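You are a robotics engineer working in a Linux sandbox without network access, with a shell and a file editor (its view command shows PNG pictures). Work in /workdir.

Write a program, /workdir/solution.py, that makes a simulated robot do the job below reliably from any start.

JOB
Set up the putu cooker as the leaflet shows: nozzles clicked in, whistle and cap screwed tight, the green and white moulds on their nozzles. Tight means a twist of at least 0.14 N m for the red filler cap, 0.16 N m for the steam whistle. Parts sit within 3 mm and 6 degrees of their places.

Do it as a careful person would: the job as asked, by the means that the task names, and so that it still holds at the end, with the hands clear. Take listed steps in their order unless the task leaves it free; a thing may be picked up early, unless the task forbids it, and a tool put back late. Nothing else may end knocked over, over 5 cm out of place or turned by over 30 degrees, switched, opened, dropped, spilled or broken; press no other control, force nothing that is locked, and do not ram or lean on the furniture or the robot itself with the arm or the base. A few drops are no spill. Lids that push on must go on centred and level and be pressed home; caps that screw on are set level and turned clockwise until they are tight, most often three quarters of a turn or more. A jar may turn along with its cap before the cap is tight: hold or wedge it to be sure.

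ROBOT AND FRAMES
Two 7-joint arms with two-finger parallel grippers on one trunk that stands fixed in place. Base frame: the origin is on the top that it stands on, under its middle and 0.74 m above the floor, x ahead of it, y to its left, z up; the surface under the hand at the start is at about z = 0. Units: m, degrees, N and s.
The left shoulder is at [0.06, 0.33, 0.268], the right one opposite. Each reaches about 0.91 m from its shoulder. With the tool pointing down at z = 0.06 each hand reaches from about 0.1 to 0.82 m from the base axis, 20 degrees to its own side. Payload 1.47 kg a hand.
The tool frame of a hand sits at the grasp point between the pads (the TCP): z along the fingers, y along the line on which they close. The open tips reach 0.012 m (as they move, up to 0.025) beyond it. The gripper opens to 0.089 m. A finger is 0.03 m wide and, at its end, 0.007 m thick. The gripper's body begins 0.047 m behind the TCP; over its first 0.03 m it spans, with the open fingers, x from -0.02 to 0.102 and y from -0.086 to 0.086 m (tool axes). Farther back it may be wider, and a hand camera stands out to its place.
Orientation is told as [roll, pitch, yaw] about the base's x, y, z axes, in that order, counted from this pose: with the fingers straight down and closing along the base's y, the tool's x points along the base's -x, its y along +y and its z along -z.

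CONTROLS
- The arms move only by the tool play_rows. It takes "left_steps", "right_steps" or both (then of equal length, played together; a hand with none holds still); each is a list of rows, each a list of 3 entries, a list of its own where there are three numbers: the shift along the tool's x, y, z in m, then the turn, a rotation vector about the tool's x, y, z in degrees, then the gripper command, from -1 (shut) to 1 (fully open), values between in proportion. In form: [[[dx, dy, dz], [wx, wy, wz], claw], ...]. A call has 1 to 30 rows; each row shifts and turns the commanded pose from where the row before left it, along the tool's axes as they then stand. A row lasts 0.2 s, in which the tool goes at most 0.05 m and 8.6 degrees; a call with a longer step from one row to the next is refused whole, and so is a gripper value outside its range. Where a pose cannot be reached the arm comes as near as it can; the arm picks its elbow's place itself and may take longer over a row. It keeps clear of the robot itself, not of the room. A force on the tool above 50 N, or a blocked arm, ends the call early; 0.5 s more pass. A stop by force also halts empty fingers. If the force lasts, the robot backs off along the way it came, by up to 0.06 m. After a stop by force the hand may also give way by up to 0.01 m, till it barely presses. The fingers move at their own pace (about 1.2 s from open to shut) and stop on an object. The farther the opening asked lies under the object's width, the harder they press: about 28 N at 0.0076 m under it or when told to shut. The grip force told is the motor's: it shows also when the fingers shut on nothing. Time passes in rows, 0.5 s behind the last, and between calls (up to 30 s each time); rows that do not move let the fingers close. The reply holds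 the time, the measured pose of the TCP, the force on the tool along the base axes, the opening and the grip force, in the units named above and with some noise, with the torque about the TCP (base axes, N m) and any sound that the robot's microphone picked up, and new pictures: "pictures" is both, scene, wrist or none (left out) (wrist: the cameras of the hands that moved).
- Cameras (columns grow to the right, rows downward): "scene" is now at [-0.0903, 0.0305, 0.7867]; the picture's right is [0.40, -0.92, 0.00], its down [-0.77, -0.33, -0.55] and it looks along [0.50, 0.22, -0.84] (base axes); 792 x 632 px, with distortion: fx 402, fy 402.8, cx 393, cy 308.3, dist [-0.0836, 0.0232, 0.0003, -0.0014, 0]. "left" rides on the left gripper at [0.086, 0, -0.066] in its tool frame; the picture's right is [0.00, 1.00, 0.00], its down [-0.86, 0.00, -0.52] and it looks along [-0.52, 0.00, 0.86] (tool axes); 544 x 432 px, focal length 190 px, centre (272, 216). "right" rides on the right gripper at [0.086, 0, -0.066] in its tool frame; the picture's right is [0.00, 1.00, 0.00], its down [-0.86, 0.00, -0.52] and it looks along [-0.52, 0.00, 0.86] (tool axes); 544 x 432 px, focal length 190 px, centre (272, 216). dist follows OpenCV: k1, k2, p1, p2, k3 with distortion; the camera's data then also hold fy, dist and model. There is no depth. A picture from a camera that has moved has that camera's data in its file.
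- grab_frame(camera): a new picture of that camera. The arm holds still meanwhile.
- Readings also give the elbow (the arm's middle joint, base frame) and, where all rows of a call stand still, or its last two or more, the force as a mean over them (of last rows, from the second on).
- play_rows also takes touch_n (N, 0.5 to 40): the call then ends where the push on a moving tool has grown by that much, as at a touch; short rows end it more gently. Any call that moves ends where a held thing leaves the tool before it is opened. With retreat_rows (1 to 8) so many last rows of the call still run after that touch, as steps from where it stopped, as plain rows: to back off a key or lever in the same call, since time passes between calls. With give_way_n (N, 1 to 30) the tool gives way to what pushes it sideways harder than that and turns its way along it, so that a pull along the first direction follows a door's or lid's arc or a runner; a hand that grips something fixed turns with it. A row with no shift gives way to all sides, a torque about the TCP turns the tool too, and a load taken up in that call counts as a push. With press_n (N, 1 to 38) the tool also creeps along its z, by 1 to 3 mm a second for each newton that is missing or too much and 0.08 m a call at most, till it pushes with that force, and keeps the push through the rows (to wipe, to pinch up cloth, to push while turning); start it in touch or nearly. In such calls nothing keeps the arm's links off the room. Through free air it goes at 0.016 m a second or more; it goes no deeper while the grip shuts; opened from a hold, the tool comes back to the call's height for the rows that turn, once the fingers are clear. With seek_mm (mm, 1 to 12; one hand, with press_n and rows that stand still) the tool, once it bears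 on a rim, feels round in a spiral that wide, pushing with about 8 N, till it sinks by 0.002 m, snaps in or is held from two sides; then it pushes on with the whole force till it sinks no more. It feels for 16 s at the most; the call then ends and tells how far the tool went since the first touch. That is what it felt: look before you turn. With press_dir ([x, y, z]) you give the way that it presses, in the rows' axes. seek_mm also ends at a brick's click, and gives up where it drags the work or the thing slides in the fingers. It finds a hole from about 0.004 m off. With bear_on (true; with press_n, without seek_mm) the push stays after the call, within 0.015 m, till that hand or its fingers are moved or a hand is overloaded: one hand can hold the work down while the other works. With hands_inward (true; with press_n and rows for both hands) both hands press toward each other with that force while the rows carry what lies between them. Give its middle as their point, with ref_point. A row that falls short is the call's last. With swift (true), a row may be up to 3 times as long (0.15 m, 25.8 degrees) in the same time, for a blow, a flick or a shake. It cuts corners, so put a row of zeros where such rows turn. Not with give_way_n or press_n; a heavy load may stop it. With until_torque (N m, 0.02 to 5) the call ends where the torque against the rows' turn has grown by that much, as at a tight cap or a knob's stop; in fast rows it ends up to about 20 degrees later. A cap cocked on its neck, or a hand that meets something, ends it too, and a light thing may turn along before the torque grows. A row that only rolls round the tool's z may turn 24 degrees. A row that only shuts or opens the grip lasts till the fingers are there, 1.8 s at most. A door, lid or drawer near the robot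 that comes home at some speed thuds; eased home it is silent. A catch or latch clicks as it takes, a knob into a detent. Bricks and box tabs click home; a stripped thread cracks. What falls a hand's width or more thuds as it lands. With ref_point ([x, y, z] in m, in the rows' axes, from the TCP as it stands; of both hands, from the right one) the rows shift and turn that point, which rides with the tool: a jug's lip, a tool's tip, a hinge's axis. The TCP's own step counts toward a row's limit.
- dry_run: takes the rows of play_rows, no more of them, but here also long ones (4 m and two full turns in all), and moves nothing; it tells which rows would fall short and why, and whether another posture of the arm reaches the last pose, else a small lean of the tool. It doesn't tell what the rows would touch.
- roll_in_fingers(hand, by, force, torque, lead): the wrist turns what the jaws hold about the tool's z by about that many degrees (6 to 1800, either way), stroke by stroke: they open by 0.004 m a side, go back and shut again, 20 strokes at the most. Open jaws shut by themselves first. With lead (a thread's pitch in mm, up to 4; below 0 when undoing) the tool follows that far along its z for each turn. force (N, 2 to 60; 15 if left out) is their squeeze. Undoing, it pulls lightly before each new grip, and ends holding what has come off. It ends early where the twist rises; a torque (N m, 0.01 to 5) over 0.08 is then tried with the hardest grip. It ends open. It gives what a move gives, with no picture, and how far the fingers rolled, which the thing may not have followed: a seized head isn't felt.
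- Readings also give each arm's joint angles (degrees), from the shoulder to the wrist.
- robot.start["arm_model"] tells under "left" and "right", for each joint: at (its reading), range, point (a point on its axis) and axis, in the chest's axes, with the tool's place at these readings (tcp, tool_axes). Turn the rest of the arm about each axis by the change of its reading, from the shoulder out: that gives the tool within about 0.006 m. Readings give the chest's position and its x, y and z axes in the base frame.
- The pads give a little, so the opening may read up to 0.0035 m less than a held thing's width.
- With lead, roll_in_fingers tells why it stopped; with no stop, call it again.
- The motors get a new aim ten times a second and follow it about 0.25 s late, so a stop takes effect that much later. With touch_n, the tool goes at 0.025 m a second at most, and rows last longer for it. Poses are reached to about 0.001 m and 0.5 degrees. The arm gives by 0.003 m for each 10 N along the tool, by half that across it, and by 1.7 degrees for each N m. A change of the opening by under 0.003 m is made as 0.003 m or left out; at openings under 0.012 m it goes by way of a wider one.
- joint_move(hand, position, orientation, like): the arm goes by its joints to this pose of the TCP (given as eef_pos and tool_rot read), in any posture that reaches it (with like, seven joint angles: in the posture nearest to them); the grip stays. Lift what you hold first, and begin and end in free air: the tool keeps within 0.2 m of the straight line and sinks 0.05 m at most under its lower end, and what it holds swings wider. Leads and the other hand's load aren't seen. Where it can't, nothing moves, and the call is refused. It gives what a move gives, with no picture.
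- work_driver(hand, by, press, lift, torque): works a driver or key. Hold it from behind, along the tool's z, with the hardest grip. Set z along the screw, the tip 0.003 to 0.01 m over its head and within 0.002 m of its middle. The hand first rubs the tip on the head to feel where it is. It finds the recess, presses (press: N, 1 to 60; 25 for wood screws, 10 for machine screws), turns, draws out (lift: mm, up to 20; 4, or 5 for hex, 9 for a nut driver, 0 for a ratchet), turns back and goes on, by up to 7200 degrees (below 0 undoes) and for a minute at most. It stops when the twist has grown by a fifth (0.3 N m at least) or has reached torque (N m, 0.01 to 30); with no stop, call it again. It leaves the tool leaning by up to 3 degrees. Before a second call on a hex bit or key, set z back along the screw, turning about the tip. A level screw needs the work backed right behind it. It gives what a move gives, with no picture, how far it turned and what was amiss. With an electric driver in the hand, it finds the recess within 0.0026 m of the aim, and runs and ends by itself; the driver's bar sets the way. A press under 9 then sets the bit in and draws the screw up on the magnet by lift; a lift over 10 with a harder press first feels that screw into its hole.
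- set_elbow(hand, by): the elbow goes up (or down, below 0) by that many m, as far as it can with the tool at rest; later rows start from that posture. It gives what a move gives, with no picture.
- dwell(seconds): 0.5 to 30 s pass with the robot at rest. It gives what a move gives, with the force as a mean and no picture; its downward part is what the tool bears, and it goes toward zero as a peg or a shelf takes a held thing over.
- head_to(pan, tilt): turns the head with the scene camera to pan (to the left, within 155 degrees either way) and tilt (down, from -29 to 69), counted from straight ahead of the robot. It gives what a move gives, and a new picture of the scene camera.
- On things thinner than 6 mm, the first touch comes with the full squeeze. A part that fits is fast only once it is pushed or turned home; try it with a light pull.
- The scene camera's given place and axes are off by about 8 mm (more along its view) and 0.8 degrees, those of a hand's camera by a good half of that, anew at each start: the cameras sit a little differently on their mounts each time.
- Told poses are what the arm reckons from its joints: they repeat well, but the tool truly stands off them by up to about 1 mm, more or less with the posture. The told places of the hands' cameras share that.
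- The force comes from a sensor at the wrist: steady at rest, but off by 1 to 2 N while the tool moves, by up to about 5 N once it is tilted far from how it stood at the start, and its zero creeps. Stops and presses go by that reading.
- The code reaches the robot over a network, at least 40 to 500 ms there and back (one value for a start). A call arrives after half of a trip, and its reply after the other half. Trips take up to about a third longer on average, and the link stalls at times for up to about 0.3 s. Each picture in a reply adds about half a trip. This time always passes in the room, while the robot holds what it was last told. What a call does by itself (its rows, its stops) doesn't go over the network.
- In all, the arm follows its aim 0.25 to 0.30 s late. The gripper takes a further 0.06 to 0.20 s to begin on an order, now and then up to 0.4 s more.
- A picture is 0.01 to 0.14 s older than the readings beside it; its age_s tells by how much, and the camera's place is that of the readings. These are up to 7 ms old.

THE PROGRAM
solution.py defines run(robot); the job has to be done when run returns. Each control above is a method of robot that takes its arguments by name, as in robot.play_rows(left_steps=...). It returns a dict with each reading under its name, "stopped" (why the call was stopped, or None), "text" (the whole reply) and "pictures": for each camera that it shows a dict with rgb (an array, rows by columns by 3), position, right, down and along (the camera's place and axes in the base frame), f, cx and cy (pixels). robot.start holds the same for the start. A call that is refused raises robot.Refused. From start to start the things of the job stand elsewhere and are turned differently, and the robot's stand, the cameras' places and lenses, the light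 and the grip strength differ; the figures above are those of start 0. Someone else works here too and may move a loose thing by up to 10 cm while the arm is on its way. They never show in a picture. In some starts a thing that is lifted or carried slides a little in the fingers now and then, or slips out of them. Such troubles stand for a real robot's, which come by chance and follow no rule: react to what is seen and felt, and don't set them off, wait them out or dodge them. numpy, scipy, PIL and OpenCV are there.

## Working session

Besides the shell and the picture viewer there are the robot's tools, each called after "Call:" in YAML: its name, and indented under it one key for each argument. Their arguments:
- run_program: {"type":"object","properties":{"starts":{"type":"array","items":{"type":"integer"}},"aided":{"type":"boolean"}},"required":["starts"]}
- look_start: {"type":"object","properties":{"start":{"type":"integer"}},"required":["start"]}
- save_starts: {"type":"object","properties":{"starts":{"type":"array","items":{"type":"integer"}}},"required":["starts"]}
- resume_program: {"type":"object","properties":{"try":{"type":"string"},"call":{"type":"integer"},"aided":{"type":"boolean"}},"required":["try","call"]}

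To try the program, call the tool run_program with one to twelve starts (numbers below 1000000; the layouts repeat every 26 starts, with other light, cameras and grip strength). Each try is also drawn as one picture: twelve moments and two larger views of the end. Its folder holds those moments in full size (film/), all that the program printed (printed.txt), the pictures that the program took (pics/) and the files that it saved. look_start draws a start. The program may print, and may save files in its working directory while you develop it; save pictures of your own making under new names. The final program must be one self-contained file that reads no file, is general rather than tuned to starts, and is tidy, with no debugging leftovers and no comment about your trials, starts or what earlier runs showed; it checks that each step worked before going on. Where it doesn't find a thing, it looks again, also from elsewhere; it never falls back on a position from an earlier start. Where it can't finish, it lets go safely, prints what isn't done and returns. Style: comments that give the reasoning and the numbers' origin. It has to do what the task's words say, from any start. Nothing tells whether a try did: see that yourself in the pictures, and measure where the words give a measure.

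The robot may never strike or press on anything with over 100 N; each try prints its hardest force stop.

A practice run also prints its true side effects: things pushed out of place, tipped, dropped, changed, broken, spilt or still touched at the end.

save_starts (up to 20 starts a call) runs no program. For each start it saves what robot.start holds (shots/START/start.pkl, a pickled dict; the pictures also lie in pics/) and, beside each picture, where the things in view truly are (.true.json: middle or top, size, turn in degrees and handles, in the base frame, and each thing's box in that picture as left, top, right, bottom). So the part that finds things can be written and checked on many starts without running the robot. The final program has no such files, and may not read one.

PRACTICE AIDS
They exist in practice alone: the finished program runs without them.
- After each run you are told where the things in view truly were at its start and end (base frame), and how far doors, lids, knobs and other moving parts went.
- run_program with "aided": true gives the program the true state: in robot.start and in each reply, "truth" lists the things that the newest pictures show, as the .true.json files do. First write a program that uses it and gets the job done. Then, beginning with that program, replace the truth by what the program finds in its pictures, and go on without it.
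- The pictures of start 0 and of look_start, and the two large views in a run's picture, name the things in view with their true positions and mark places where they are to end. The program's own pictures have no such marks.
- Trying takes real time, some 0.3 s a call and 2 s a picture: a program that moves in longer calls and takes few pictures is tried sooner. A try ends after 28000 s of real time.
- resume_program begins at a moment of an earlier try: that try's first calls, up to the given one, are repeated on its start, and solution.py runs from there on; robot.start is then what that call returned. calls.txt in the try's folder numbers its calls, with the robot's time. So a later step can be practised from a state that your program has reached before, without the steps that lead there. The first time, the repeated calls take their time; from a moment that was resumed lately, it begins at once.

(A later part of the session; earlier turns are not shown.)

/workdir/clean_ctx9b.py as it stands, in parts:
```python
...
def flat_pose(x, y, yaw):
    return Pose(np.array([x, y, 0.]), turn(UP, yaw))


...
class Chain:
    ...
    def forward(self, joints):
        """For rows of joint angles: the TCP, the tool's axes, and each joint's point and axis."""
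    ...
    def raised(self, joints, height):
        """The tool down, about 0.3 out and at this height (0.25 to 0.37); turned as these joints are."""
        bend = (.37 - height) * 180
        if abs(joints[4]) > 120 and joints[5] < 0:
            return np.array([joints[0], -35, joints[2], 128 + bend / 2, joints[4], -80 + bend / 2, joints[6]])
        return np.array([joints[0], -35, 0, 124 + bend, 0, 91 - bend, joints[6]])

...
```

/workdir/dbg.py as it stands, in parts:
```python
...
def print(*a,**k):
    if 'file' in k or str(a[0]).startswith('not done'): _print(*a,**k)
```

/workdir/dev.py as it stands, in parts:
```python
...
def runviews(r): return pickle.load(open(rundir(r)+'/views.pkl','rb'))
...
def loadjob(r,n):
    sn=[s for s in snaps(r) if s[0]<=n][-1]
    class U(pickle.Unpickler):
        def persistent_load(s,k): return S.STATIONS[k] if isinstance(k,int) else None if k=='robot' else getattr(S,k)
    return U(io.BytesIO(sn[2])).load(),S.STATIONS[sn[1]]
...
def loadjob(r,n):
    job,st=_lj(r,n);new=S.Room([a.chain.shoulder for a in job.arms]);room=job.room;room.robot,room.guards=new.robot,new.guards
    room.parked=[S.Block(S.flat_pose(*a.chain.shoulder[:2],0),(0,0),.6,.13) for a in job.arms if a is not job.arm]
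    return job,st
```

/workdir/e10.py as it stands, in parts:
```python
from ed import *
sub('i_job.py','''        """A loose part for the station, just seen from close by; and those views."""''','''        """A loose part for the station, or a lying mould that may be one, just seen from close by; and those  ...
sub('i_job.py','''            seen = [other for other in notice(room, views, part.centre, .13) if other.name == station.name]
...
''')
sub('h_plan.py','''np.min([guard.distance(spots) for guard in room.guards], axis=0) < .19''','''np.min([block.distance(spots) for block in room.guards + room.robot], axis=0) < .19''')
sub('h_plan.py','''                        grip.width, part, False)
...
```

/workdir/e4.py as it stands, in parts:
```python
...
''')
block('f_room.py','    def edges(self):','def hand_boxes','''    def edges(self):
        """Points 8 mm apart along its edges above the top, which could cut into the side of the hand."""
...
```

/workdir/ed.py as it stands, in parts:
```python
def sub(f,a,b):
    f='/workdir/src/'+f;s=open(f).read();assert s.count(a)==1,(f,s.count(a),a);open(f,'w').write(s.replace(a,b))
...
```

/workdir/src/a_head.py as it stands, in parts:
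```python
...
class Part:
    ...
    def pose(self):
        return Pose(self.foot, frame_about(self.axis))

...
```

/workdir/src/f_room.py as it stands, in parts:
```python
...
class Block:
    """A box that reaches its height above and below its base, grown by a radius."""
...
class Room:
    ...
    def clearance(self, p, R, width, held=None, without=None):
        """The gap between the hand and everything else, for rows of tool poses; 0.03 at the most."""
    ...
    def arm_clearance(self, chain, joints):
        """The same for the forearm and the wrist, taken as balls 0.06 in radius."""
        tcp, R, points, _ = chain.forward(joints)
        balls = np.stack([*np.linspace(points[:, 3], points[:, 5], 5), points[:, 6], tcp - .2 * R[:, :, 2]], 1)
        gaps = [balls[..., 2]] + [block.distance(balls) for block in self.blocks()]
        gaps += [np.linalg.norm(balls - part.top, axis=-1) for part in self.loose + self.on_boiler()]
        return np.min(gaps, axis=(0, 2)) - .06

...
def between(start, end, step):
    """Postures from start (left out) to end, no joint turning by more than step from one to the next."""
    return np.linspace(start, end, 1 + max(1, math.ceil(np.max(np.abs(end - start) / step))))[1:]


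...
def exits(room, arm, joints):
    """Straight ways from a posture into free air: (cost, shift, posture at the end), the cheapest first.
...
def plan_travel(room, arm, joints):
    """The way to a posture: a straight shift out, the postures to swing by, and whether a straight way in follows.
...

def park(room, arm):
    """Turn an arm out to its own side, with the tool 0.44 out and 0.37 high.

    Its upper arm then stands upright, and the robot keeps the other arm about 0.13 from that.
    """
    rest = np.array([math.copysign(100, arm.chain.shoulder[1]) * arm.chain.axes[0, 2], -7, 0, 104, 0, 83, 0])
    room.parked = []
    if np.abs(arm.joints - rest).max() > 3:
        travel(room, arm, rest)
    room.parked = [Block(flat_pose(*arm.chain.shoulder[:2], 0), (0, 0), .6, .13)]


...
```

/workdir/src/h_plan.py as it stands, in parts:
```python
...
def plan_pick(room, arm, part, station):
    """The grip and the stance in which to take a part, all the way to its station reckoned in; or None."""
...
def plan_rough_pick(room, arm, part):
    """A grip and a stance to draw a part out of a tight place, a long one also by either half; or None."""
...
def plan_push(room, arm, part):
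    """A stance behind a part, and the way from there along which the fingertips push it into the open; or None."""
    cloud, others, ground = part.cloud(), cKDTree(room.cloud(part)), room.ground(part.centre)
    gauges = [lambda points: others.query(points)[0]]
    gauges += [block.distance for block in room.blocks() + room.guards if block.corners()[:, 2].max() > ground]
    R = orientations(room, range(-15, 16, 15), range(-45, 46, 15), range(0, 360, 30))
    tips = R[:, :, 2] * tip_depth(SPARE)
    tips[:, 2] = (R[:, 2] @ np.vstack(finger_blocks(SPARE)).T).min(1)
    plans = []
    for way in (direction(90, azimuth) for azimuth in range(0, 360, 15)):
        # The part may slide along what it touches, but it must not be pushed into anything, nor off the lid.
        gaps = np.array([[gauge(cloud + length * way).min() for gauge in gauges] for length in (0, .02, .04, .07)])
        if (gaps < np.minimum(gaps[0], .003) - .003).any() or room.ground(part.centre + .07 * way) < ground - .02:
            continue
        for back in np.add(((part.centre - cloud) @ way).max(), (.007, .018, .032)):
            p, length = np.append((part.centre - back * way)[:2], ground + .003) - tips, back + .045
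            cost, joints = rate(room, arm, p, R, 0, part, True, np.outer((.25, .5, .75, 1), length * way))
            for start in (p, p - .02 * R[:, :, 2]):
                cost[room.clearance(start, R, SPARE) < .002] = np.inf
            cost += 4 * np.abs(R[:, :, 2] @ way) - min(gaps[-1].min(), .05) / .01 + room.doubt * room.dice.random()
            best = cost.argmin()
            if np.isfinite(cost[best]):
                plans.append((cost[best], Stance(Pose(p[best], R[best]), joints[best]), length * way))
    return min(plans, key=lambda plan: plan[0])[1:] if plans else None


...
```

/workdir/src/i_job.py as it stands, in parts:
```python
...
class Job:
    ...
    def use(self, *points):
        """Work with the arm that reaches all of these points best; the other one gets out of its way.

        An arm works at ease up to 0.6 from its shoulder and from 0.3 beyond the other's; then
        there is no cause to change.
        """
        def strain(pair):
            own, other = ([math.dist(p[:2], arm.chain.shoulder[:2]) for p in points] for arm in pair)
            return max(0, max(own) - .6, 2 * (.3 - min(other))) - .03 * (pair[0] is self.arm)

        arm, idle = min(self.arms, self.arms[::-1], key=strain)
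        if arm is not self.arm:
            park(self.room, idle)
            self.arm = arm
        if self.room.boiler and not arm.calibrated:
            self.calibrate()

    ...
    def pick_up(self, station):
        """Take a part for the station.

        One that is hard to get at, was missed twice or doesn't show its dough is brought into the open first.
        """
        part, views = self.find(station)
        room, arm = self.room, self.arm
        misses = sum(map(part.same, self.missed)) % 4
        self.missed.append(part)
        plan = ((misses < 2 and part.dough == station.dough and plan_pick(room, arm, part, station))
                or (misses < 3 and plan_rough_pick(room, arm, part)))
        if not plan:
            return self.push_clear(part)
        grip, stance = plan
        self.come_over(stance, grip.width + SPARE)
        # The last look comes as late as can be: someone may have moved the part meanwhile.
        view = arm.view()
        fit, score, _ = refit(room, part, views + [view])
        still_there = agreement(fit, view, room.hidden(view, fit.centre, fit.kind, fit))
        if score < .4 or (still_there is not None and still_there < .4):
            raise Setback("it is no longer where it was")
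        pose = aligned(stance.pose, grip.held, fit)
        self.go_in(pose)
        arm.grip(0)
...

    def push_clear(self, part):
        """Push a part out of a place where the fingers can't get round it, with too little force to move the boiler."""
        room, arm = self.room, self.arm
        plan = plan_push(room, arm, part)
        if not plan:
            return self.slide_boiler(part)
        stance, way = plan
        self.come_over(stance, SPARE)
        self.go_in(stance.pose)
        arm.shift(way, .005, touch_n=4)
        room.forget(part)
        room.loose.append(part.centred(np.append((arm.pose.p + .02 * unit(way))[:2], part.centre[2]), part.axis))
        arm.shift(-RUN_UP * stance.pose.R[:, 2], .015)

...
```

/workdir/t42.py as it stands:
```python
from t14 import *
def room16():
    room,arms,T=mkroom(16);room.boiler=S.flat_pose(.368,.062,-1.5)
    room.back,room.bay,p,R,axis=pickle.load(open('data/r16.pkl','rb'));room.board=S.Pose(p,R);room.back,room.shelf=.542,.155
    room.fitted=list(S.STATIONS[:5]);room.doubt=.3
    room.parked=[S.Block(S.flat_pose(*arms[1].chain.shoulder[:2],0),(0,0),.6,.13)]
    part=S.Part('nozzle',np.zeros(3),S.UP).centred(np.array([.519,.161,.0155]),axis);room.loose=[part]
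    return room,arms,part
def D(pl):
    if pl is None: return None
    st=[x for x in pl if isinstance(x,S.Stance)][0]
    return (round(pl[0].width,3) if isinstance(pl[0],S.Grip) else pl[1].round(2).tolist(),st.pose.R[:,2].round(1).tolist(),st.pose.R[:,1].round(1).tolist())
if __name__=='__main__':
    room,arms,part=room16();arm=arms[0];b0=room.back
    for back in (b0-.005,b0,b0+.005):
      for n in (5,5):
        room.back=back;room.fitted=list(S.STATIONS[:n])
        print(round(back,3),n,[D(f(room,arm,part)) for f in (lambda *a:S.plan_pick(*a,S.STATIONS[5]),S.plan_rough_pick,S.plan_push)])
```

```bash
cd /workdir && python3 - <<'E'
from ed import *
sub('h_plan.py','''        for back in np.add(((part.centre - cloud) @ way).max(), (.007, .018, .032)):
            p, length = np.append((part.centre - back * way)[:2], ground + .003) - tips, back + .045
''','''        rear = part.centre + ((cloud - part.centre) @ way).min() * way
        for back in (.007, .018, .032):
            p, length = np.append((rear - back * way)[:2], ground + .003) - tips, back + .063
''')
sub('f_room.py','''def park(room, arm):
    """Turn an arm out to its own side, with the tool 0.44 out and 0.37 high.

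    Its upper arm then stands upright, and the robot keeps the other arm about 0.13 from that.
    """
''','''def berth(arm):
    """The room round a parked arm: its upper arm stands upright, and the robot keeps the other about 0.13 from that."""
    return Block(flat_pose(*arm.chain.shoulder[:2], 0), (0, 0), .6, .13)


def park(room, arm):
    """Turn an arm out to its own side, with the tool 0.44 out and 0.37 high."""
''')
sub('f_room.py','''    room.parked = [Block(flat_pose(*arm.chain.shoulder[:2], 0), (0, 0), .6, .13)]
''','''    room.parked = [berth(arm)]
''')
sub('i_job.py','''        """Work with the arm that reaches all of these points best; the other one gets out of its way.
''','''        """Work with the arm that reaches all of these points best.
''')
sub('i_job.py','''        arm, idle = min(self.arms, self.arms[::-1], key=strain)
        if arm is not self.arm:
''','''        self.change_to(*min(self.arms, self.arms[::-1], key=strain))

    def change_to(self, arm, idle):
        """Work with this arm; the other one gets out of its way."""
        if arm is not self.arm:
''')
sub('i_job.py','''        room, arm = self.room, self.arm
        misses = sum(map(part.same, self.missed)) % 4
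        self.missed.append(part)
        plan = ((misses < 2 and part.dough == station.dough and plan_pick(room, arm, part, station))
                or (misses < 3 and plan_rough_pick(room, arm, part)))
        if not plan:
            return self.push_clear(part)
        grip, stance = plan
''','''        misses = sum(map(part.same, self.missed)) % 4
        self.missed.append(part)
        plan = ((misses < 2 and part.dough == station.dough and plan_pick(self.room, self.arm, part, station))
                or (misses < 3 and plan_rough_pick(self.room, self.arm, part))
                or (0 < misses < 3 and self.call_other_arm(part)))
        if not plan:
            return self.push_clear(part)
        room, arm, (grip, stance) = self.room, self.arm, plan
''')
sub('i_job.py','''    def push_clear(self, part):
''','''    def call_other_arm(self, part):
        """The idle arm comes from another side. If it can draw the part out, change to it and return its plan."""
        other, room = self.arms[self.arm is self.arms[0]], copy(self.room)
        room.parked = [berth(self.arm)]
        plan = plan_rough_pick(room, other, part)
        if plan:
            self.change_to(other, self.arm)
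        return plan

    def push_clear(self, part):
''')
E
python3 build.py && python3 lint.py; cp clean_ctx9b.py solution.py; cat build.py dbg.py inj.py p.py p2.py resume.py
```

```text
2263 lines
once ['__matmul__', 'run']
fitting_options {'cost'}
long []
[]
import glob,sys
src=''.join(open(f).read() for f in sorted(glob.glob('/workdir/src/*.py')))
for extra in sys.argv[1:]: src+='\n\n'+open(extra).read()
compile(src,'solution','exec');open('/workdir/solution.py','w').write(src);print(len(src.splitlines()),'lines')
# ---- development only
import time as _t, pickle as _pk, traceback as _tb, io as _io
np.set_printoptions(precision=4,suppress=True,linewidth=200)
_NAMES={'cap':'red filler cap','whistle':'steam whistle','nozzle':'steam nozzle','mould':'bamboo'}
_T={'truth':None,'n':0,'pics':0}
class _Spy:
    def __init__(s,r): s._r=r
    def __getattr__(s,k):
        v=getattr(s._r,k)
        if k in('start','Refused'): return v
        def f(*a,**kw):
            _T['n']+=1
            try: d=v(*a,**kw)
            except s._r.Refused as e: _T['n']-=1;P('   REFUSED',k,e,np.round(kw.get('like',0)),'from',_T['job'].arm.joints.round());raise
            if k=='grab_frame': _T['pics']+=1
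            if 'truth' in d and k=='grab_frame': _T['truth']=d['truth']
            if 'time_s' in d: _T['t']=d['time_s']
            if d.get('heard'): P('   heard',d['heard'],k)
            if 'out of reach' in d.get('text',''): P('   STOPPED short',[v for q,v in d.items() if 'out of reach' in q])
            if d.get('stopped') and 'as much as was asked' not in d['stopped'] and 'torque asked' not in d['stopped']: P('   STOPPED',k,d['stopped'])
            return d
        return f
_LOG=open('log.txt','w')
def P(*a): print(f"[{_T['n']} p{_T['pics']} {_T.get('t',0):.0f}s]",*a,file=_LOG,flush=True)
def _err(p):
    T=[t for t in _T['truth'] or [] if _NAMES[p.kind] in t['name']]
    if not T: return ''
    t=min(T,key=lambda t:np.linalg.norm(p.centre-t['centre']));return f"err{((p.centre-t['centre'])*1e3).round(1)} tilt {p.tilt:.1f}/{t['tilt']}"
def _berr(b):
    if b is None: return 'None'
    T=[t for t in _T['truth'] or [] if 'boiler' in t['name']]
    return f"B{b.p[:2]} {b.yaw:.2f}"+(f" err{((b.p-T[0]['centre'])[:2]*1e3).round(1)}" if T else '')
def _wrap(cls,name,after):
    o=getattr(cls,name)
    def f(s,*a,**k):
        r=o(s,*a,**k);after(s,r,*a,**k);return r
    setattr(cls,name,f)
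def _loose(s): return [(p.name,p.centre.round(3).tolist(),round(p.tilt)) for p in s.room.loose]
_wrap(Job,'survey',lambda s,r:P('survey',_berr(s.room.boiler),'back',round(s.room.back,3),'tray',s.room.tray and s.room.tray.p,len(s.room.loose),_loose(s)))
_wrap(Job,'calibrate',lambda s,r:P('calibrate',s.arm.hand,r,s.arm.mount))
_wrap(Job,'find',lambda s,r,st:P('found',r[0].name,r[0].centre,round(r[0].tilt),_err(r[0])))
_wrap(Job,'pick_up',lambda s,r,st:s.arm.held and P(' closed','ROUGH'*s.grip.rough,s.arm.hand,'w',s.arm.width,'pitch',round(s.grip.pitch),'cost',round(s.grip.cost,2),'lean',round(angle_between(-s.taken.pose.R[:,2],UP)),s.taken.joints.round()))
def _r(x): return None if x is None else round(float(x),2)
def _sight(s,r,*a):
    h=s.arm.held;g=s.grip.held
    P(' sight',a,r,'prior',_err(g.moved(s.arm.pose)),'score',_r(_T.get('agree')),'dfoot',((h.foot-g.foot)*1e3).round(1),'dpitch',round(replace(s.grip,held=h).pitch-s.grip.pitch,1),_err(h.moved(s.arm.pose)),_berr(s.room.boiler))
_wrap(Job,'sight',_sight)
def _line(s,r,t,step=0,**k):
    if k and (s.held or k['touch_n']>10): P('  touch',k['touch_n'],r,'foot',round((s.held or FASTENING['nozzle'].held).moved(s.pose).foot[2],4),s.force,'w',s.width,'off',((s.pose.p-t.p)*1e3).round(1))
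_wrap(Arm,'line',_line)
_wrap(Job,'put_down',lambda s,r,st:P(' relayed',s.room.loose[-1].centre,round(s.room.loose[-1].tilt)))
_wrap(Job,'inspect',lambda s,r,st:P(' inspect',st.name,round(r,4),'score',_r(_T.get('support')),_err(s.room.fitted[-1].moved(s.room.boiler)),_berr(s.room.boiler)))
_wrap(Job,'push_clear',lambda s,r,p:P(' PUSHED',p.name,p.centre,'->',s.room.loose[-1].centre))
_wrap(Job,'search',lambda s,r,w:P(' searched',_loose(s)))
_sup,_fh=support,fit_held
def support(*a):
    r=_sup(*a);_T['support']=r[0];return r
def fit_held(p,v,h,**k):
    r=_fh(p,v,h,**k);_T['agree']=agreement(r,v,h,0);return r
_V=[];_SN=[]
def _pp(p): return None if p is None else (p.kind,p.foot,p.axis,p.dough)
def _po(p): return None if p is None else (p.p,p.R)
def _view(s,r):
    room=_T['job'].room
    _V.append(dict(n=_T['n'],k=_T['pics'],hand=s.hand,pose=_po(s.pose),w=s.width,mount=s.mount,held=_pp(s.held),boiler=_po(room.boiler),board=_po(room.board),back=room.back,
        loose=[_pp(p) for p in room.loose],fitted=[_pp(p) for p in room.fitted],truth=_T['truth'],by=[f.name for f in _tb.extract_stack()[-7:-2] if f.name!='f']))
_wrap(Arm,'view',_view)
_wrap(Job,'__init__',lambda s,r,robot:_T.update(job=s))
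_R=[]
def _roll(s,r,**k):
    _R.append(round(r[0]))
    if s.stopped: P(' rolled',sum(_R),_R[-1],s.pose.p,r[1] or s.stopped);_R.clear()
_wrap(Arm,'roll',_roll)
class _PK(_pk.Pickler):
    def persistent_id(s,o):
        if isinstance(o,type) and globals().get(o.__name__) is o: return o.__name__
        if isinstance(o,_Spy): return 'robot'
        if isinstance(o,Part):
            for i,st in enumerate(STATIONS):
                if o is st: return i
def _dumps(o):
    f=_io.BytesIO();_PK(f).dump(o);return f.getvalue()
def _loads(b,robot):
    class U(_pk.Unpickler):
        def persistent_load(s,k): return STATIONS[k] if isinstance(k,int) else robot if k=='robot' else globals()[k]
    return U(_io.BytesIO(b)).load()
def _guard(name):
    o=getattr(Job,name)
    def g(s,*a):
        if name=='advance': _SN.append((_T['n'],STATIONS.index(a[0]),_dumps(s)))
        try: return o(s,*a)
        except Exception as e: P('SETBACK','' if isinstance(e,Setback) else _tb.format_exc(),'w',s.arm and s.arm.width,*[x.name for x in a],e,'@',[f.name for f in _tb.extract_tb(e.__traceback__) if f.name!='f'][2:]);raise
    setattr(Job,name,g)
for _n in('advance','survey','withdraw'): _guard(_n)
_run=run
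def _resumed(robot):
    import base64
    job=_T['job']=_loads(base64.b64decode(SNAP[2]),robot);_T['n']=SNAP[0]
    for st in STATIONS[SNAP[1]:SNAP[1]+SNAP[3]]: print(st.name,job.install(st))
def run(robot):
    t=_t.process_time()
    try:
        (_resumed if 'SNAP' in globals() else _run)(_Spy(robot))
        for v in _V[-1:]:
            if v['truth']: P('final',[(t['name'][-11:],t['tilt'],t['foot_top_z'][0]) for t in v['truth'] if t['name'].startswith(('steam','red f','bamboo'))])
    finally: _pk.dump(_V,open('views.pkl','wb'));_pk.dump(_SN,open('snaps.pkl','wb'));P('end cpu',round(_t.process_time()-t))
_print=print
def print(*a,**k):
    if 'file' in k or str(a[0]).startswith('not done'): _print(*a,**k)
# ---- development only: let parts fall on the way, to practise finding and taking them again
_I={'rng':None,'done':set(),'armed':None}
_dl,_sw=Job.deliver,Arm.swing
def _deliver(s,st,**k):
    if _I['rng'] is None:
        _I['rng']=r=np.random.default_rng(int(s.middle[1]*1e6)%100000+SALT);_I['which']=WHICH(r)
    i=STATIONS.index(st)
    if i in _I['which'] and i not in _I['done'] and not s.grip.rough:
        _I['done'].add(i);r=_I['rng']
        _I['armed']=(s.arm.pose.p,st.moved(s.room.boiler).foot,r.uniform(0,1.1))
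    try: return _dl(s,st,**k)
    finally: _I['armed']=None
def _swing(s,joints,halvings=3):
    if _I['armed'] and s.held:
        a,b,f=_I['armed']
        for t in np.linspace(.05,1,20):
            q=s.joints+t*(joints-s.joints);p=s.chain.pose(q).p
            if np.linalg.norm((p-b)[:2])<=max((1-f)*np.linalg.norm((a-b)[:2]),.012):
                _I['armed']=None;_sw(s,q);P('INJECT drop',s.held.name,s.held.moved(s.pose).centre,round(f,2));s.grip(.07);s.grip(0);s.stopped='the held thing left the tool';return False
    return _sw(s,joints,halvings)
Job.deliver,Arm.swing=_deliver,_swing
SALT=1
WHICH=lambda r:{0,1,int(r.integers(2,6)),int(r.integers(6,8)),int(r.integers(8,10))}
SALT=3
WHICH=lambda r:{6,7,8,9}
_B={'blind':False};_da,_la,_fi=dough_at,Job.lay_aside,Job.find
def dough_at(part,views,hidden): return "" if _B['blind'] and 45<part.tilt<135 else _da(part,views,hidden)
def _lay(s): _B['blind']=False;return _la(s)
def _find(s,st):
    if s.lost and st.kind=='mould': _B['blind']=True
    return _fi(s,st)
Job.lay_aside,Job.find=_lay,_find
# python3 resume.py RUN CALL NSTATIONS [extra.py]: build a solution that goes on from the last step boundary <= CALL
import sys,pickle,base64,os
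sn=[s for s in pickle.load(open(f'runs/{sys.argv[1]}/snaps.pkl','rb')) if s[0]<=int(sys.argv[2])][-1]
open('p.py','w').write(f'SNAP=({sn[0]},{sn[1]},{base64.b64encode(sn[2])!r},{sys.argv[3]})\n')
os.system('python3 build.py dbg.py p.py '+' '.join(sys.argv[4:]));print('resume at call',sn[0],'station',sn[1])
```

```bash
cd /workdir; cp p.py p1.py; python3 resume.py 044_start79 420 1
```

```text
2377 lines
resume at call 415 station 5
```

Call:
resume_program:
  try: "044_start79"
  call: 415
  aided: true

```text
start 79: the program ran to its end; ended at 2039 s after 420 calls; force stops 1, the hardest at 50 N; side effects: none; picture: runs/045_start79/film.png
truly, at the start (base frame, m): putu boiler middle [0.349, 0.036, 0.052], turned -91.0 degrees; bamboo mould of green dough middle [0.387, -0.198, 0.042], turned -88.0 degrees; bamboo mould of white dough middle [0.467, -0.195, 0.042], turned -88.0 degrees; bamboo mould of white dough middle [0.47, -0.275, 0.042], turned -88.0 degrees; bamboo mould of green dough middle [0.39, -0.278, 0.042], turned -88.0 degrees; steam nozzle middle [0.32, 0.341, 0.027], turned -130.0 degrees; steam nozzle middle [0.485, 0.28, 0.029], turned -37.0 degrees; steam nozzle middle [0.267, 0.229, 0.029], turned -138.0 degrees; steam nozzle middle [0.313, 0.474, 0.017], turned -107.0 degrees; red filler cap middle [0.378, 0.228, 0.019], turned 22.0 degrees; steam whistle middle [0.378, 0.456, 0.017], turned 67.0 degrees; leaflet middle [0.643, -0.077, 0.133], turned -88.0 degrees; packed snack box middle [0.651, 0.3, 0.229], turned -90.0 degrees; nozzle board middle [0.348, 0.326, 0.012], turned -95.0 degrees; mould tray middle [0.428, -0.237, 0.007], turned -88.0 degrees; packed snack box middle [0.661, 0.298, 0.174],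 turned -92.0 degrees
truly, at the end (base frame, m): putu boiler middle [0.349, 0.036, 0.052], turned -92.0 degrees; bamboo mould of white dough middle [0.467, -0.195, 0.042], turned -88.0 degrees; steam nozzle middle [0.389, 0.035, 0.106], turned -64.0 degrees; steam nozzle middle [0.409, 0.255, 0.025], turned -126.0 degrees; steam nozzle middle [0.391, 0.107, 0.106], turned 25.0 degrees; steam nozzle middle [0.311, 0.109, 0.106], turned -48.0 degrees; red filler cap middle [0.305, -0.035, 0.094], turned -172.0 degrees; steam whistle middle [0.392, -0.037, 0.121], turned 118.0 degrees; nozzle board middle [0.358, 0.325, 0.012], turned -94.0 degrees; packed snack box middle [0.661, 0.298, 0.174], turned -92.0 degrees; packed snack box middle [0.651, 0.3, 0.229], turned -90.0 degrees; packed snack box middle [0.66, 0.354, 0.028], turned -92.0 degrees; packed snack box middle [0.654, 0.496, 0.174], turned -87.0 degrees; leaflet middle [0.643, -0.077, 0.133], turned -88.0 degrees
```

```bash
cd /workdir && ls runs/045_start79; cut -c1-260 runs/045_start79/log.txt; cat runs/045_start79/printed.txt
```

```text
calls.txt
film
film.png
log.txt
pics
printed.txt
snaps.pkl
solution.py
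views.pkl
[427 p2 1086s] found nozzle [0.5649 0.2756 0.0161] 122 err[-0.1  0.6  0.1] tilt 121.5/123
[427 p2 1086s] SETBACK  w 0.0384 nozzle there is no way to get at it @ ['pick_up', 'push_clear', 'slide_boiler']
[434 p5 1113s] found nozzle [0.565  0.2753 0.0158] 121 err[ 0.   0.3 -0.2] tilt 120.8/123
[446 p6 1142s] SETBACK  w 0.0536 nozzle the fingers met something @ ['pick_up', 'go_in']
[462 p9 1170s] found nozzle [0.5654 0.2752 0.0152] 120 err[ 0.4  0.2 -0.8] tilt 120.4/123
[462 p9 1170s] SETBACK  w 0.0536 nozzle there is no way to get at it @ ['pick_up', 'push_clear', 'slide_boiler']
[477 p12 1198s] found nozzle [0.5654 0.2754 0.0154] 120 err[ 0.4  0.4 -0.6] tilt 119.8/123
[477 p12 1198s] SETBACK  w 0.0536 nozzle there is no way to get at it @ ['pick_up', 'push_clear', 'slide_boiler']
[487 p17 1231s] calibrate left True [ 0.0027 -0.0044 -0.     -0.0019  0.0071  0.0036]
[502 p20 1256s] found nozzle [0.5653 0.2755 0.0154] 121 err[ 0.3  0.5 -0.6] tilt 121.0/123
[520 p21 1308s] SETBACK  w 0.054 nozzle the fingers met something @ ['pick_up', 'go_in']
[541 p24 1346s] found nozzle [0.565  0.2752 0.0154] 120 err[ 0.   0.2 -0.6] tilt 119.6/123
[541 p24 1346s] SETBACK  w 0.0536 nozzle there is no way to get at it @ ['pick_up', 'push_clear', 'slide_boiler']
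[556 p27 1381s] found nozzle [0.565  0.2753 0.0153] 120 err[ 0.   0.3 -0.7] tilt 119.9/123
[556 p27 1381s] SETBACK  w 0.0536 nozzle there is no way to get at it @ ['pick_up', 'push_clear', 'slide_boiler']
[567 p30 1404s] found nozzle [0.565  0.2755 0.0154] 120 err[ 0.   0.5 -0.6] tilt 120.2/123
[567 p30 1404s] SETBACK  w 0.0536 nozzle there is no way to get at it @ ['pick_up', 'push_clear', 'slide_boiler']
[581 p35 1442s] calibrate left True [ 0.0019 -0.0042 -0.0002 -0.0004  0.0109  0.0051]
[595 p38 1465s] found nozzle [0.5653 0.2754 0.0151] 120 err[ 0.3  0.4 -0.9] tilt 119.6/123
[613 p39 1516s] SETBACK  w 0.054 nozzle the fingers met something @ ['pick_up', 'go_in']
[634 p41 1561s] found nozzle [0.5655 0.2757 0.0147] 122 err[ 0.5  0.7 -1.3] tilt 121.9/123
[634 p41 1561s] SETBACK  w 0.0536 nozzle there is no way to get at it @ ['pick_up', 'push_clear', 'slide_boiler']
[645 p44 1584s] found nozzle [0.5653 0.2754 0.0153] 120 err[ 0.3  0.4 -0.7] tilt 120.0/123
[645 p44 1584s] SETBACK  w 0.0536 nozzle there is no way to get at it @ ['pick_up', 'push_clear', 'slide_boiler']
[656 p47 1603s] found nozzle [0.5653 0.2755 0.0149] 119 err[ 0.3  0.5 -1.1] tilt 119.4/123
[668 p48 1643s] SETBACK  w 0.0536 nozzle the fingers met something @ ['pick_up', 'go_in']
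[685 p51 1672s] found nozzle [0.5653 0.2756 0.0153] 120 err[ 0.3  0.6 -0.7] tilt 120.4/123
[696 p52 1704s] SETBACK  w 0.0536 nozzle the fingers met something @ ['pick_up', 'go_in']
[696 p52 1704s] calibrate left False [ 0.0019 -0.0042 -0.0002 -0.0004  0.0109  0.0051]
[712 p55 1758s] found nozzle [0.5655 0.2753 0.0148] 120 err[ 0.5  0.3 -1.2] tilt 119.6/123
[712 p55 1758s] SETBACK  w 0.0536 nozzle there is no way to get at it @ ['pick_up', 'push_clear', 'slide_boiler']
[722 p60 1783s] calibrate left True [ 0.0025 -0.0044 -0.0001 -0.0015  0.0081  0.0039]
[737 p63 1808s] found nozzle [0.5658 0.2753 0.0147] 120 err[ 0.8  0.3 -1.3] tilt 119.9/123
[737 p63 1808s] SETBACK  w 0.0536 nozzle there is no way to get at it @ ['pick_up', 'push_clear', 'slide_boiler']
[744 p66 1824s] found nozzle [0.5651 0.2754 0.0151] 120 err[ 0.1  0.4 -0.9] tilt 119.8/123
[744 p66 1824s] SETBACK  w 0.0536 nozzle there is no way to get at it @ ['pick_up', 'push_clear', 'slide_boiler']
[759 p69 1867s] found nozzle [0.5653 0.2752 0.0151] 120 err[ 0.3  0.2 -0.9] tilt 120.3/123
[777 p70 1922s] SETBACK  w 0.054 nozzle the fingers met something @ ['pick_up', 'go_in']
[802 p73 1966s] found nozzle [0.5641 0.2751 0.0164] 119 err[-0.9  0.1  0.4] tilt 118.7/123
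[820 p78 2004s] calibrate right True [ 0.005   0.0023  0.0031  0.0004 -0.0038 -0.0029]
[829 p79 2025s]  closed ROUGH right w 0.0396 pitch 87 cost 6.54 lean 32 [  58.   72.   -1.   43.  -35.   54. -100.]
[833 p79 2035s]   touch 3 False foot 0.0351 [-1.2  0.3 -0.4] w 0.0396 off [ 0.3 -0.2  8.3]
[835 p79 2038s]  relayed [0.4087 0.2558 0.0259] 119
[835 p79 2038s] SETBACK  w 0.0516 nozzle there is no free way for the arm @ ['pick_up', 'find', 'use', 'change_to', 'park', 'travel', 'plan_travel']
[835 p79 2038s] final [('green dough', 0, 0.005), ('white dough', 0, 0.005), ('white dough', 0, 0.005), ('green dough', 0, 0.005), ('team nozzle', 0, 0.087), ('team nozzle', 123, -0.018), ('team nozzle', 0, 0.087), ('team nozzle', 0, 0.087), (' filler cap', 0,
[835 p79 2038s] end cpu 519
```

```bash
cd /workdir && head -3 runs/045_start79/calls.txt | cut -c1-300; grep -E '^ *(44[2-6]|51[6-9]|520|61[0-3]) ' runs/045_start79/calls.txt | cut -c1-420; grep -n -i "50 N\|force on" runs/045_start79/calls.txt | cut -c1-200 | head; grep -n STOPPED runs/044_start79/log.txt | head -3
cat > t68.py <<'E'
from t42 import *
r='045_start79'
for n in (446,520,613,668,696,777,835):
    job,st=loadjob(r,n);a=job.arm;room=job.room
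    print(n,a.hand,a.pose.p,a.pose.R[:,2].round(2),a.pose.R[:,0].round(2),a.joints.round(),room.clearance(a.pose.p[None],a.pose.R[None],a.width),room.arm_clearance(a.chain,a.joints[None]))
E
python3 t68.py
```

```text
1 1.5 s joint_move
2 2.9 s joint_move
3 5.0 s joint_move
442 1134.9 s grab_frame
443 1136.2 s play_rows
444 1139.8 s play_rows
445 1141.0 s play_rows
446 1142.4 s play_rows
516 1300.0 s grab_frame
517 1301.2 s play_rows
518 1304.9 s play_rows
519 1306.2 s play_rows
520 1307.8 s play_rows
610 1510.1 s play_rows
611 1513.5 s play_rows
612 1514.9 s play_rows
613 1516.3 s play_rows
29:[214 p41 642s]    STOPPED play_rows stopped in row 1 (left hand): the held thing left the tool; the commanded pose is now the measured one
32:[238 p46 689s]    STOPPED play_rows stopped in row 3 (left hand): the force on the tool passed its limit at 50 N (the readings are from after the stop); the commanded pose is now the measured one
446 left [0.4769 0.2687 0.0555] [ 0.95  0.06 -0.32] [ 0.32 -0.05  0.95] [  -1.   14.   18.  163. -157.   69.  170.] [0.024] [0.0335]
520 right [0.4803 0.275  0.05  ] [ 0.95  0.01 -0.31] [0.31 0.1  0.95] [ 71.  62.  -3.  73. -89.  61. 126.] [0.016] [0.0265]
613 right [0.4767 0.263  0.0516] [ 0.94  0.13 -0.3 ] [0.28 0.13 0.95] [  69.   56.   -1.   84. -101.   57.  133.] [0.0175] [0.0183]
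668 left [0.4772 0.2724 0.0551] [ 0.95  0.03 -0.32] [ 0.32 -0.08  0.94] [  -7.   14.   21.  164. -162.   70.  169.] [0.0224] [0.0322]
696 left [0.4761 0.2674 0.0538] [ 0.95  0.08 -0.31] [0.32 0.   0.95] [  -3.   15.   21.  163. -156.   71.  172.] [0.0233] [0.0309]
777 right [0.4777 0.2739 0.0535] [ 0.95  0.02 -0.32] [0.32 0.1  0.94] [ 71.  60.  -2.  74. -90.  60. 126.] [0.0191] [0.0328]
835 right [0.3916 0.257  0.1007] [ 0.54 -0.03 -0.84] [-0.84  0.06 -0.54] [ 68.  42.   1.  84. -42.  51. -82.] [0.03] [0.0441]
```

View /workdir/runs/045_start79/film.png

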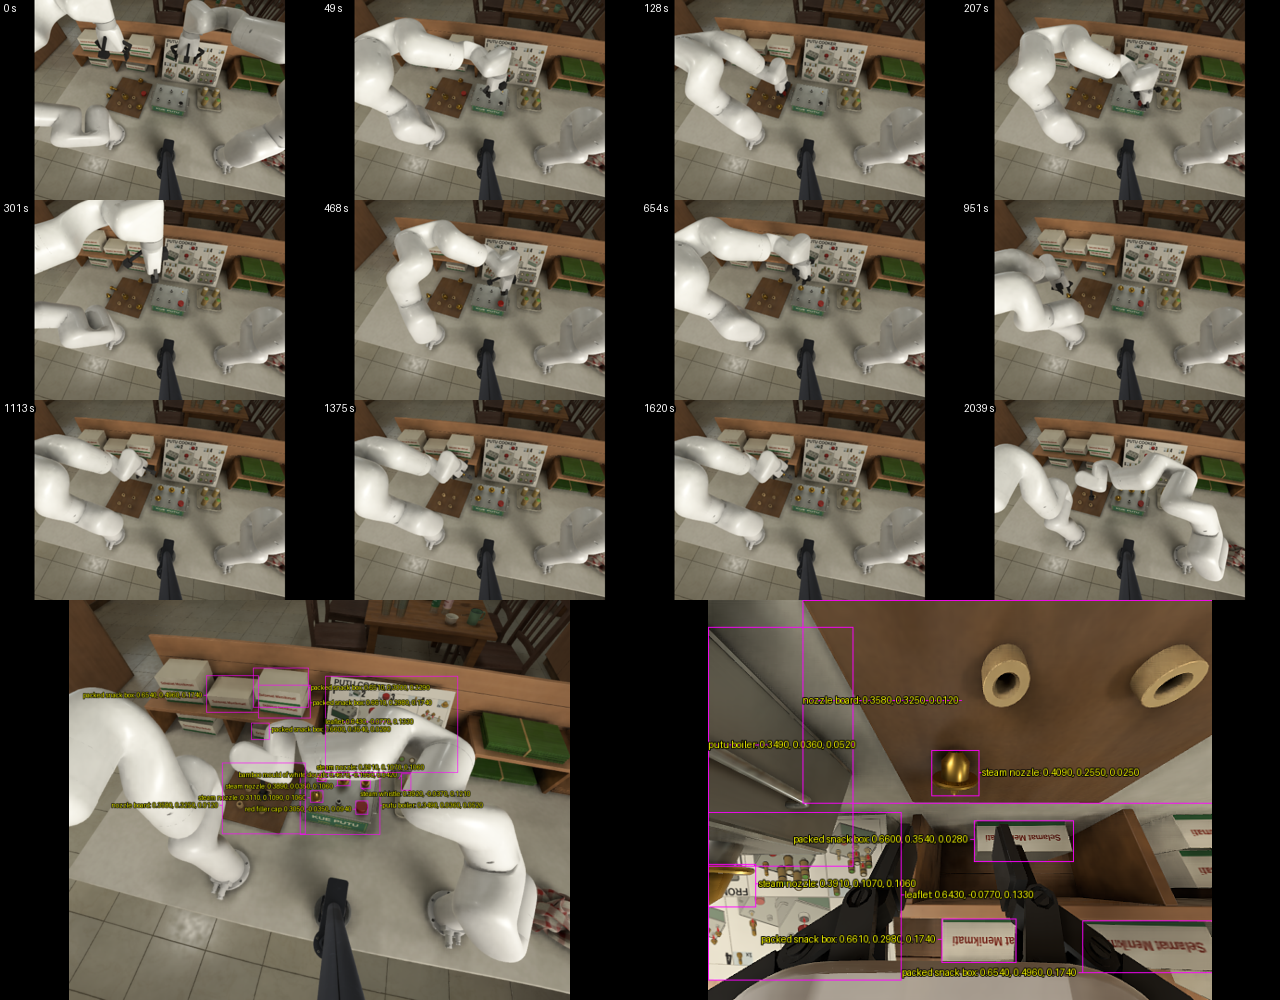

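```bash
cd /workdir && cat > t68.py <<'E'
from t42 import *
r='045_start79';last=None
for d in runviews(r):
    t=[t['centre'] for t in d['truth'] or [] if 'board' in t['name']]
    if t and t!=last: print(d['n'],t);last=t
job,st=loadjob(r,835);arm=job.arm;room=job.room
rest = np.array([np.copysign(100, arm.chain.shoulder[1]) * arm.chain.axes[0, 2], -7, 0, 104, 0, 83, 0]);room.parked=[]
print(room.doubt)
for doubt in (room.doubt,0):
  room.doubt=doubt
  try: print(S.plan_travel(room,arm,rest))
  except S.Setback as e: print(e)
  ex=S.exits(room,arm,arm.joints);print([(round(c,2),w.round(2).tolist()) for c,w,j in ex])
  st=ex[-1][2]
  stops=[st,arm.chain.raised(st,.37),rest]
  P=np.vstack([S.between(a,b,12) for a,b in zip(stops,stops[1:])])
  p,R=arm.chain.forward(P)[:2]
  print(np.column_stack([P[:,0],p,room.clearance(p,R,arm.width),room.arm_clearance(arm.chain,P)]).round(3))
E
python3 t68.py | sed 's/np.float64//g'
```

```text
417 [[0.348, 0.326, 0.012]]
453 [[0.35, 0.325, 0.012]]
625 [[0.351, 0.326, 0.012]]
675 [[0.354, 0.325, 0.012]]
703 [[0.358, 0.325, 0.012]]
1.5
there is no free way for the arm
[(0, [0.0, 0.0, 0.0]), ((0.02), [0.0, 0.0, 0.02]), ((0.04), [0.0, 0.0, 0.04]), ((0.05), [-0.01, 0.0, 0.02]), ((0.07), [0.0, 0.0, 0.07]), ((0.07), [-0.02, 0.0, 0.03]), ((0.09), [0.02, 0.0, 0.01]), ((0.09), [0.01, 0.01, 0.01]), ((0.09), [0.0, 0.02, 0.01]), ((0.09), [-0.01, 0.01, 0.01]), ((0.09), [-0.02, 0.0, 0.01]), ((0.09), [-0.01, -0.01, 0.01]), ((0.09), [-0.0, -0.02, 0.01]), ((0.09), [0.01, -0.01, 0.01]), ((0.1), [0.0, 0.0, 0.1])]
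[[  68.963    0.367    0.211    0.256    0.03     0.057]
 [  68.963    0.336    0.16     0.301    0.03     0.053]
 [  68.963    0.298    0.106    0.336    0.03     0.055]
 [  68.963    0.257    0.05     0.359    0.03     0.056]
 [  68.963    0.212   -0.005    0.372    0.03     0.054]
 [  68.963    0.165   -0.058    0.375    0.015    0.055]
 [  57.699    0.221   -0.075    0.376    0.03     0.108]
 [  46.435    0.275   -0.104    0.376    0.03     0.154]
 [  35.17     0.322   -0.145    0.376    0.03     0.162]
 [  23.906    0.363   -0.196    0.376    0.03     0.161]
 [  12.642    0.393   -0.255    0.376    0.03     0.161]
 [   1.378    0.411   -0.322    0.375    0.03     0.161]
 [  -9.886    0.416   -0.392    0.374    0.03     0.161]
 [ -21.151    0.406   -0.464    0.372    0.03     0.161]
 [ -32.415    0.382   -0.534    0.371    0.03     0.161]
 [ -43.679    0.343   -0.6      0.369    0.03     0.161]
 [ -54.943    0.291   -0.659    0.366    0.03     0.161]
 [ -66.207    0.226   -0.707    0.364    0.03     0.161]
 [ -77.472    0.152   -0.742    0.361    0.03     0.161]
 [ -88.736    0.07    -0.762    0.357    0.03     0.161]
 [-100.      -0.017   -0.765    0.354    0.03     0.161]]
there is no free way for the arm
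[(0, [0.0, 0.0, 0.0]), ((0.02), [0.0, 0.0, 0.02]), ((0.04), [0.0, 0.0, 0.04]), ((0.05), [-0.01, 0.0, 0.02]), ((0.07), [0.0, 0.0, 0.07]), ((0.07), [-0.02, 0.0, 0.03]), ((0.09), [0.02, 0.0, 0.01]), ((0.09), [0.01, 0.01, 0.01]), ((0.09), [0.0, 0.02, 0.01]), ((0.09), [-0.01, 0.01, 0.01]), ((0.09), [-0.02, 0.0, 0.01]), ((0.09), [-0.01, -0.01, 0.01]), ((0.09), [-0.0, -0.02, 0.01]), ((0.09), [0.01, -0.01, 0.01]), ((0.1), [0.0, 0.0, 0.1])]
[[  68.963    0.367    0.211    0.256    0.03     0.057]
 [  68.963    0.336    0.16     0.301    0.03     0.053]
 [  68.963    0.298    0.106    0.336    0.03     0.055]
 [  68.963    0.257    0.05     0.359    0.03     0.056]
 [  68.963    0.212   -0.005    0.372    0.03     0.054]
 [  68.963    0.165   -0.058    0.375    0.015    0.055]
 [  57.699    0.221   -0.075    0.376    0.03     0.108]
 [  46.435    0.275   -0.104    0.376    0.03     0.154]
 [  35.17     0.322   -0.145    0.376    0.03     0.162]
 [  23.906    0.363   -0.196    0.376    0.03     0.161]
 [  12.642    0.393   -0.255    0.376    0.03     0.161]
 [   1.378    0.411   -0.322    0.375    0.03     0.161]
 [  -9.886    0.416   -0.392    0.374    0.03     0.161]
 [ -21.151    0.406   -0.464    0.372    0.03     0.161]
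 [ -32.415    0.382   -0.534    0.371    0.03     0.161]
 [ -43.679    0.343   -0.6      0.369    0.03     0.161]
 [ -54.943    0.291   -0.659    0.366    0.03     0.161]
 [ -66.207    0.226   -0.707    0.364    0.03     0.161]
 [ -77.472    0.152   -0.742    0.361    0.03     0.161]
 [ -88.736    0.07    -0.762    0.357    0.03     0.161]
 [-100.      -0.017   -0.765    0.354    0.03     0.161]]
```

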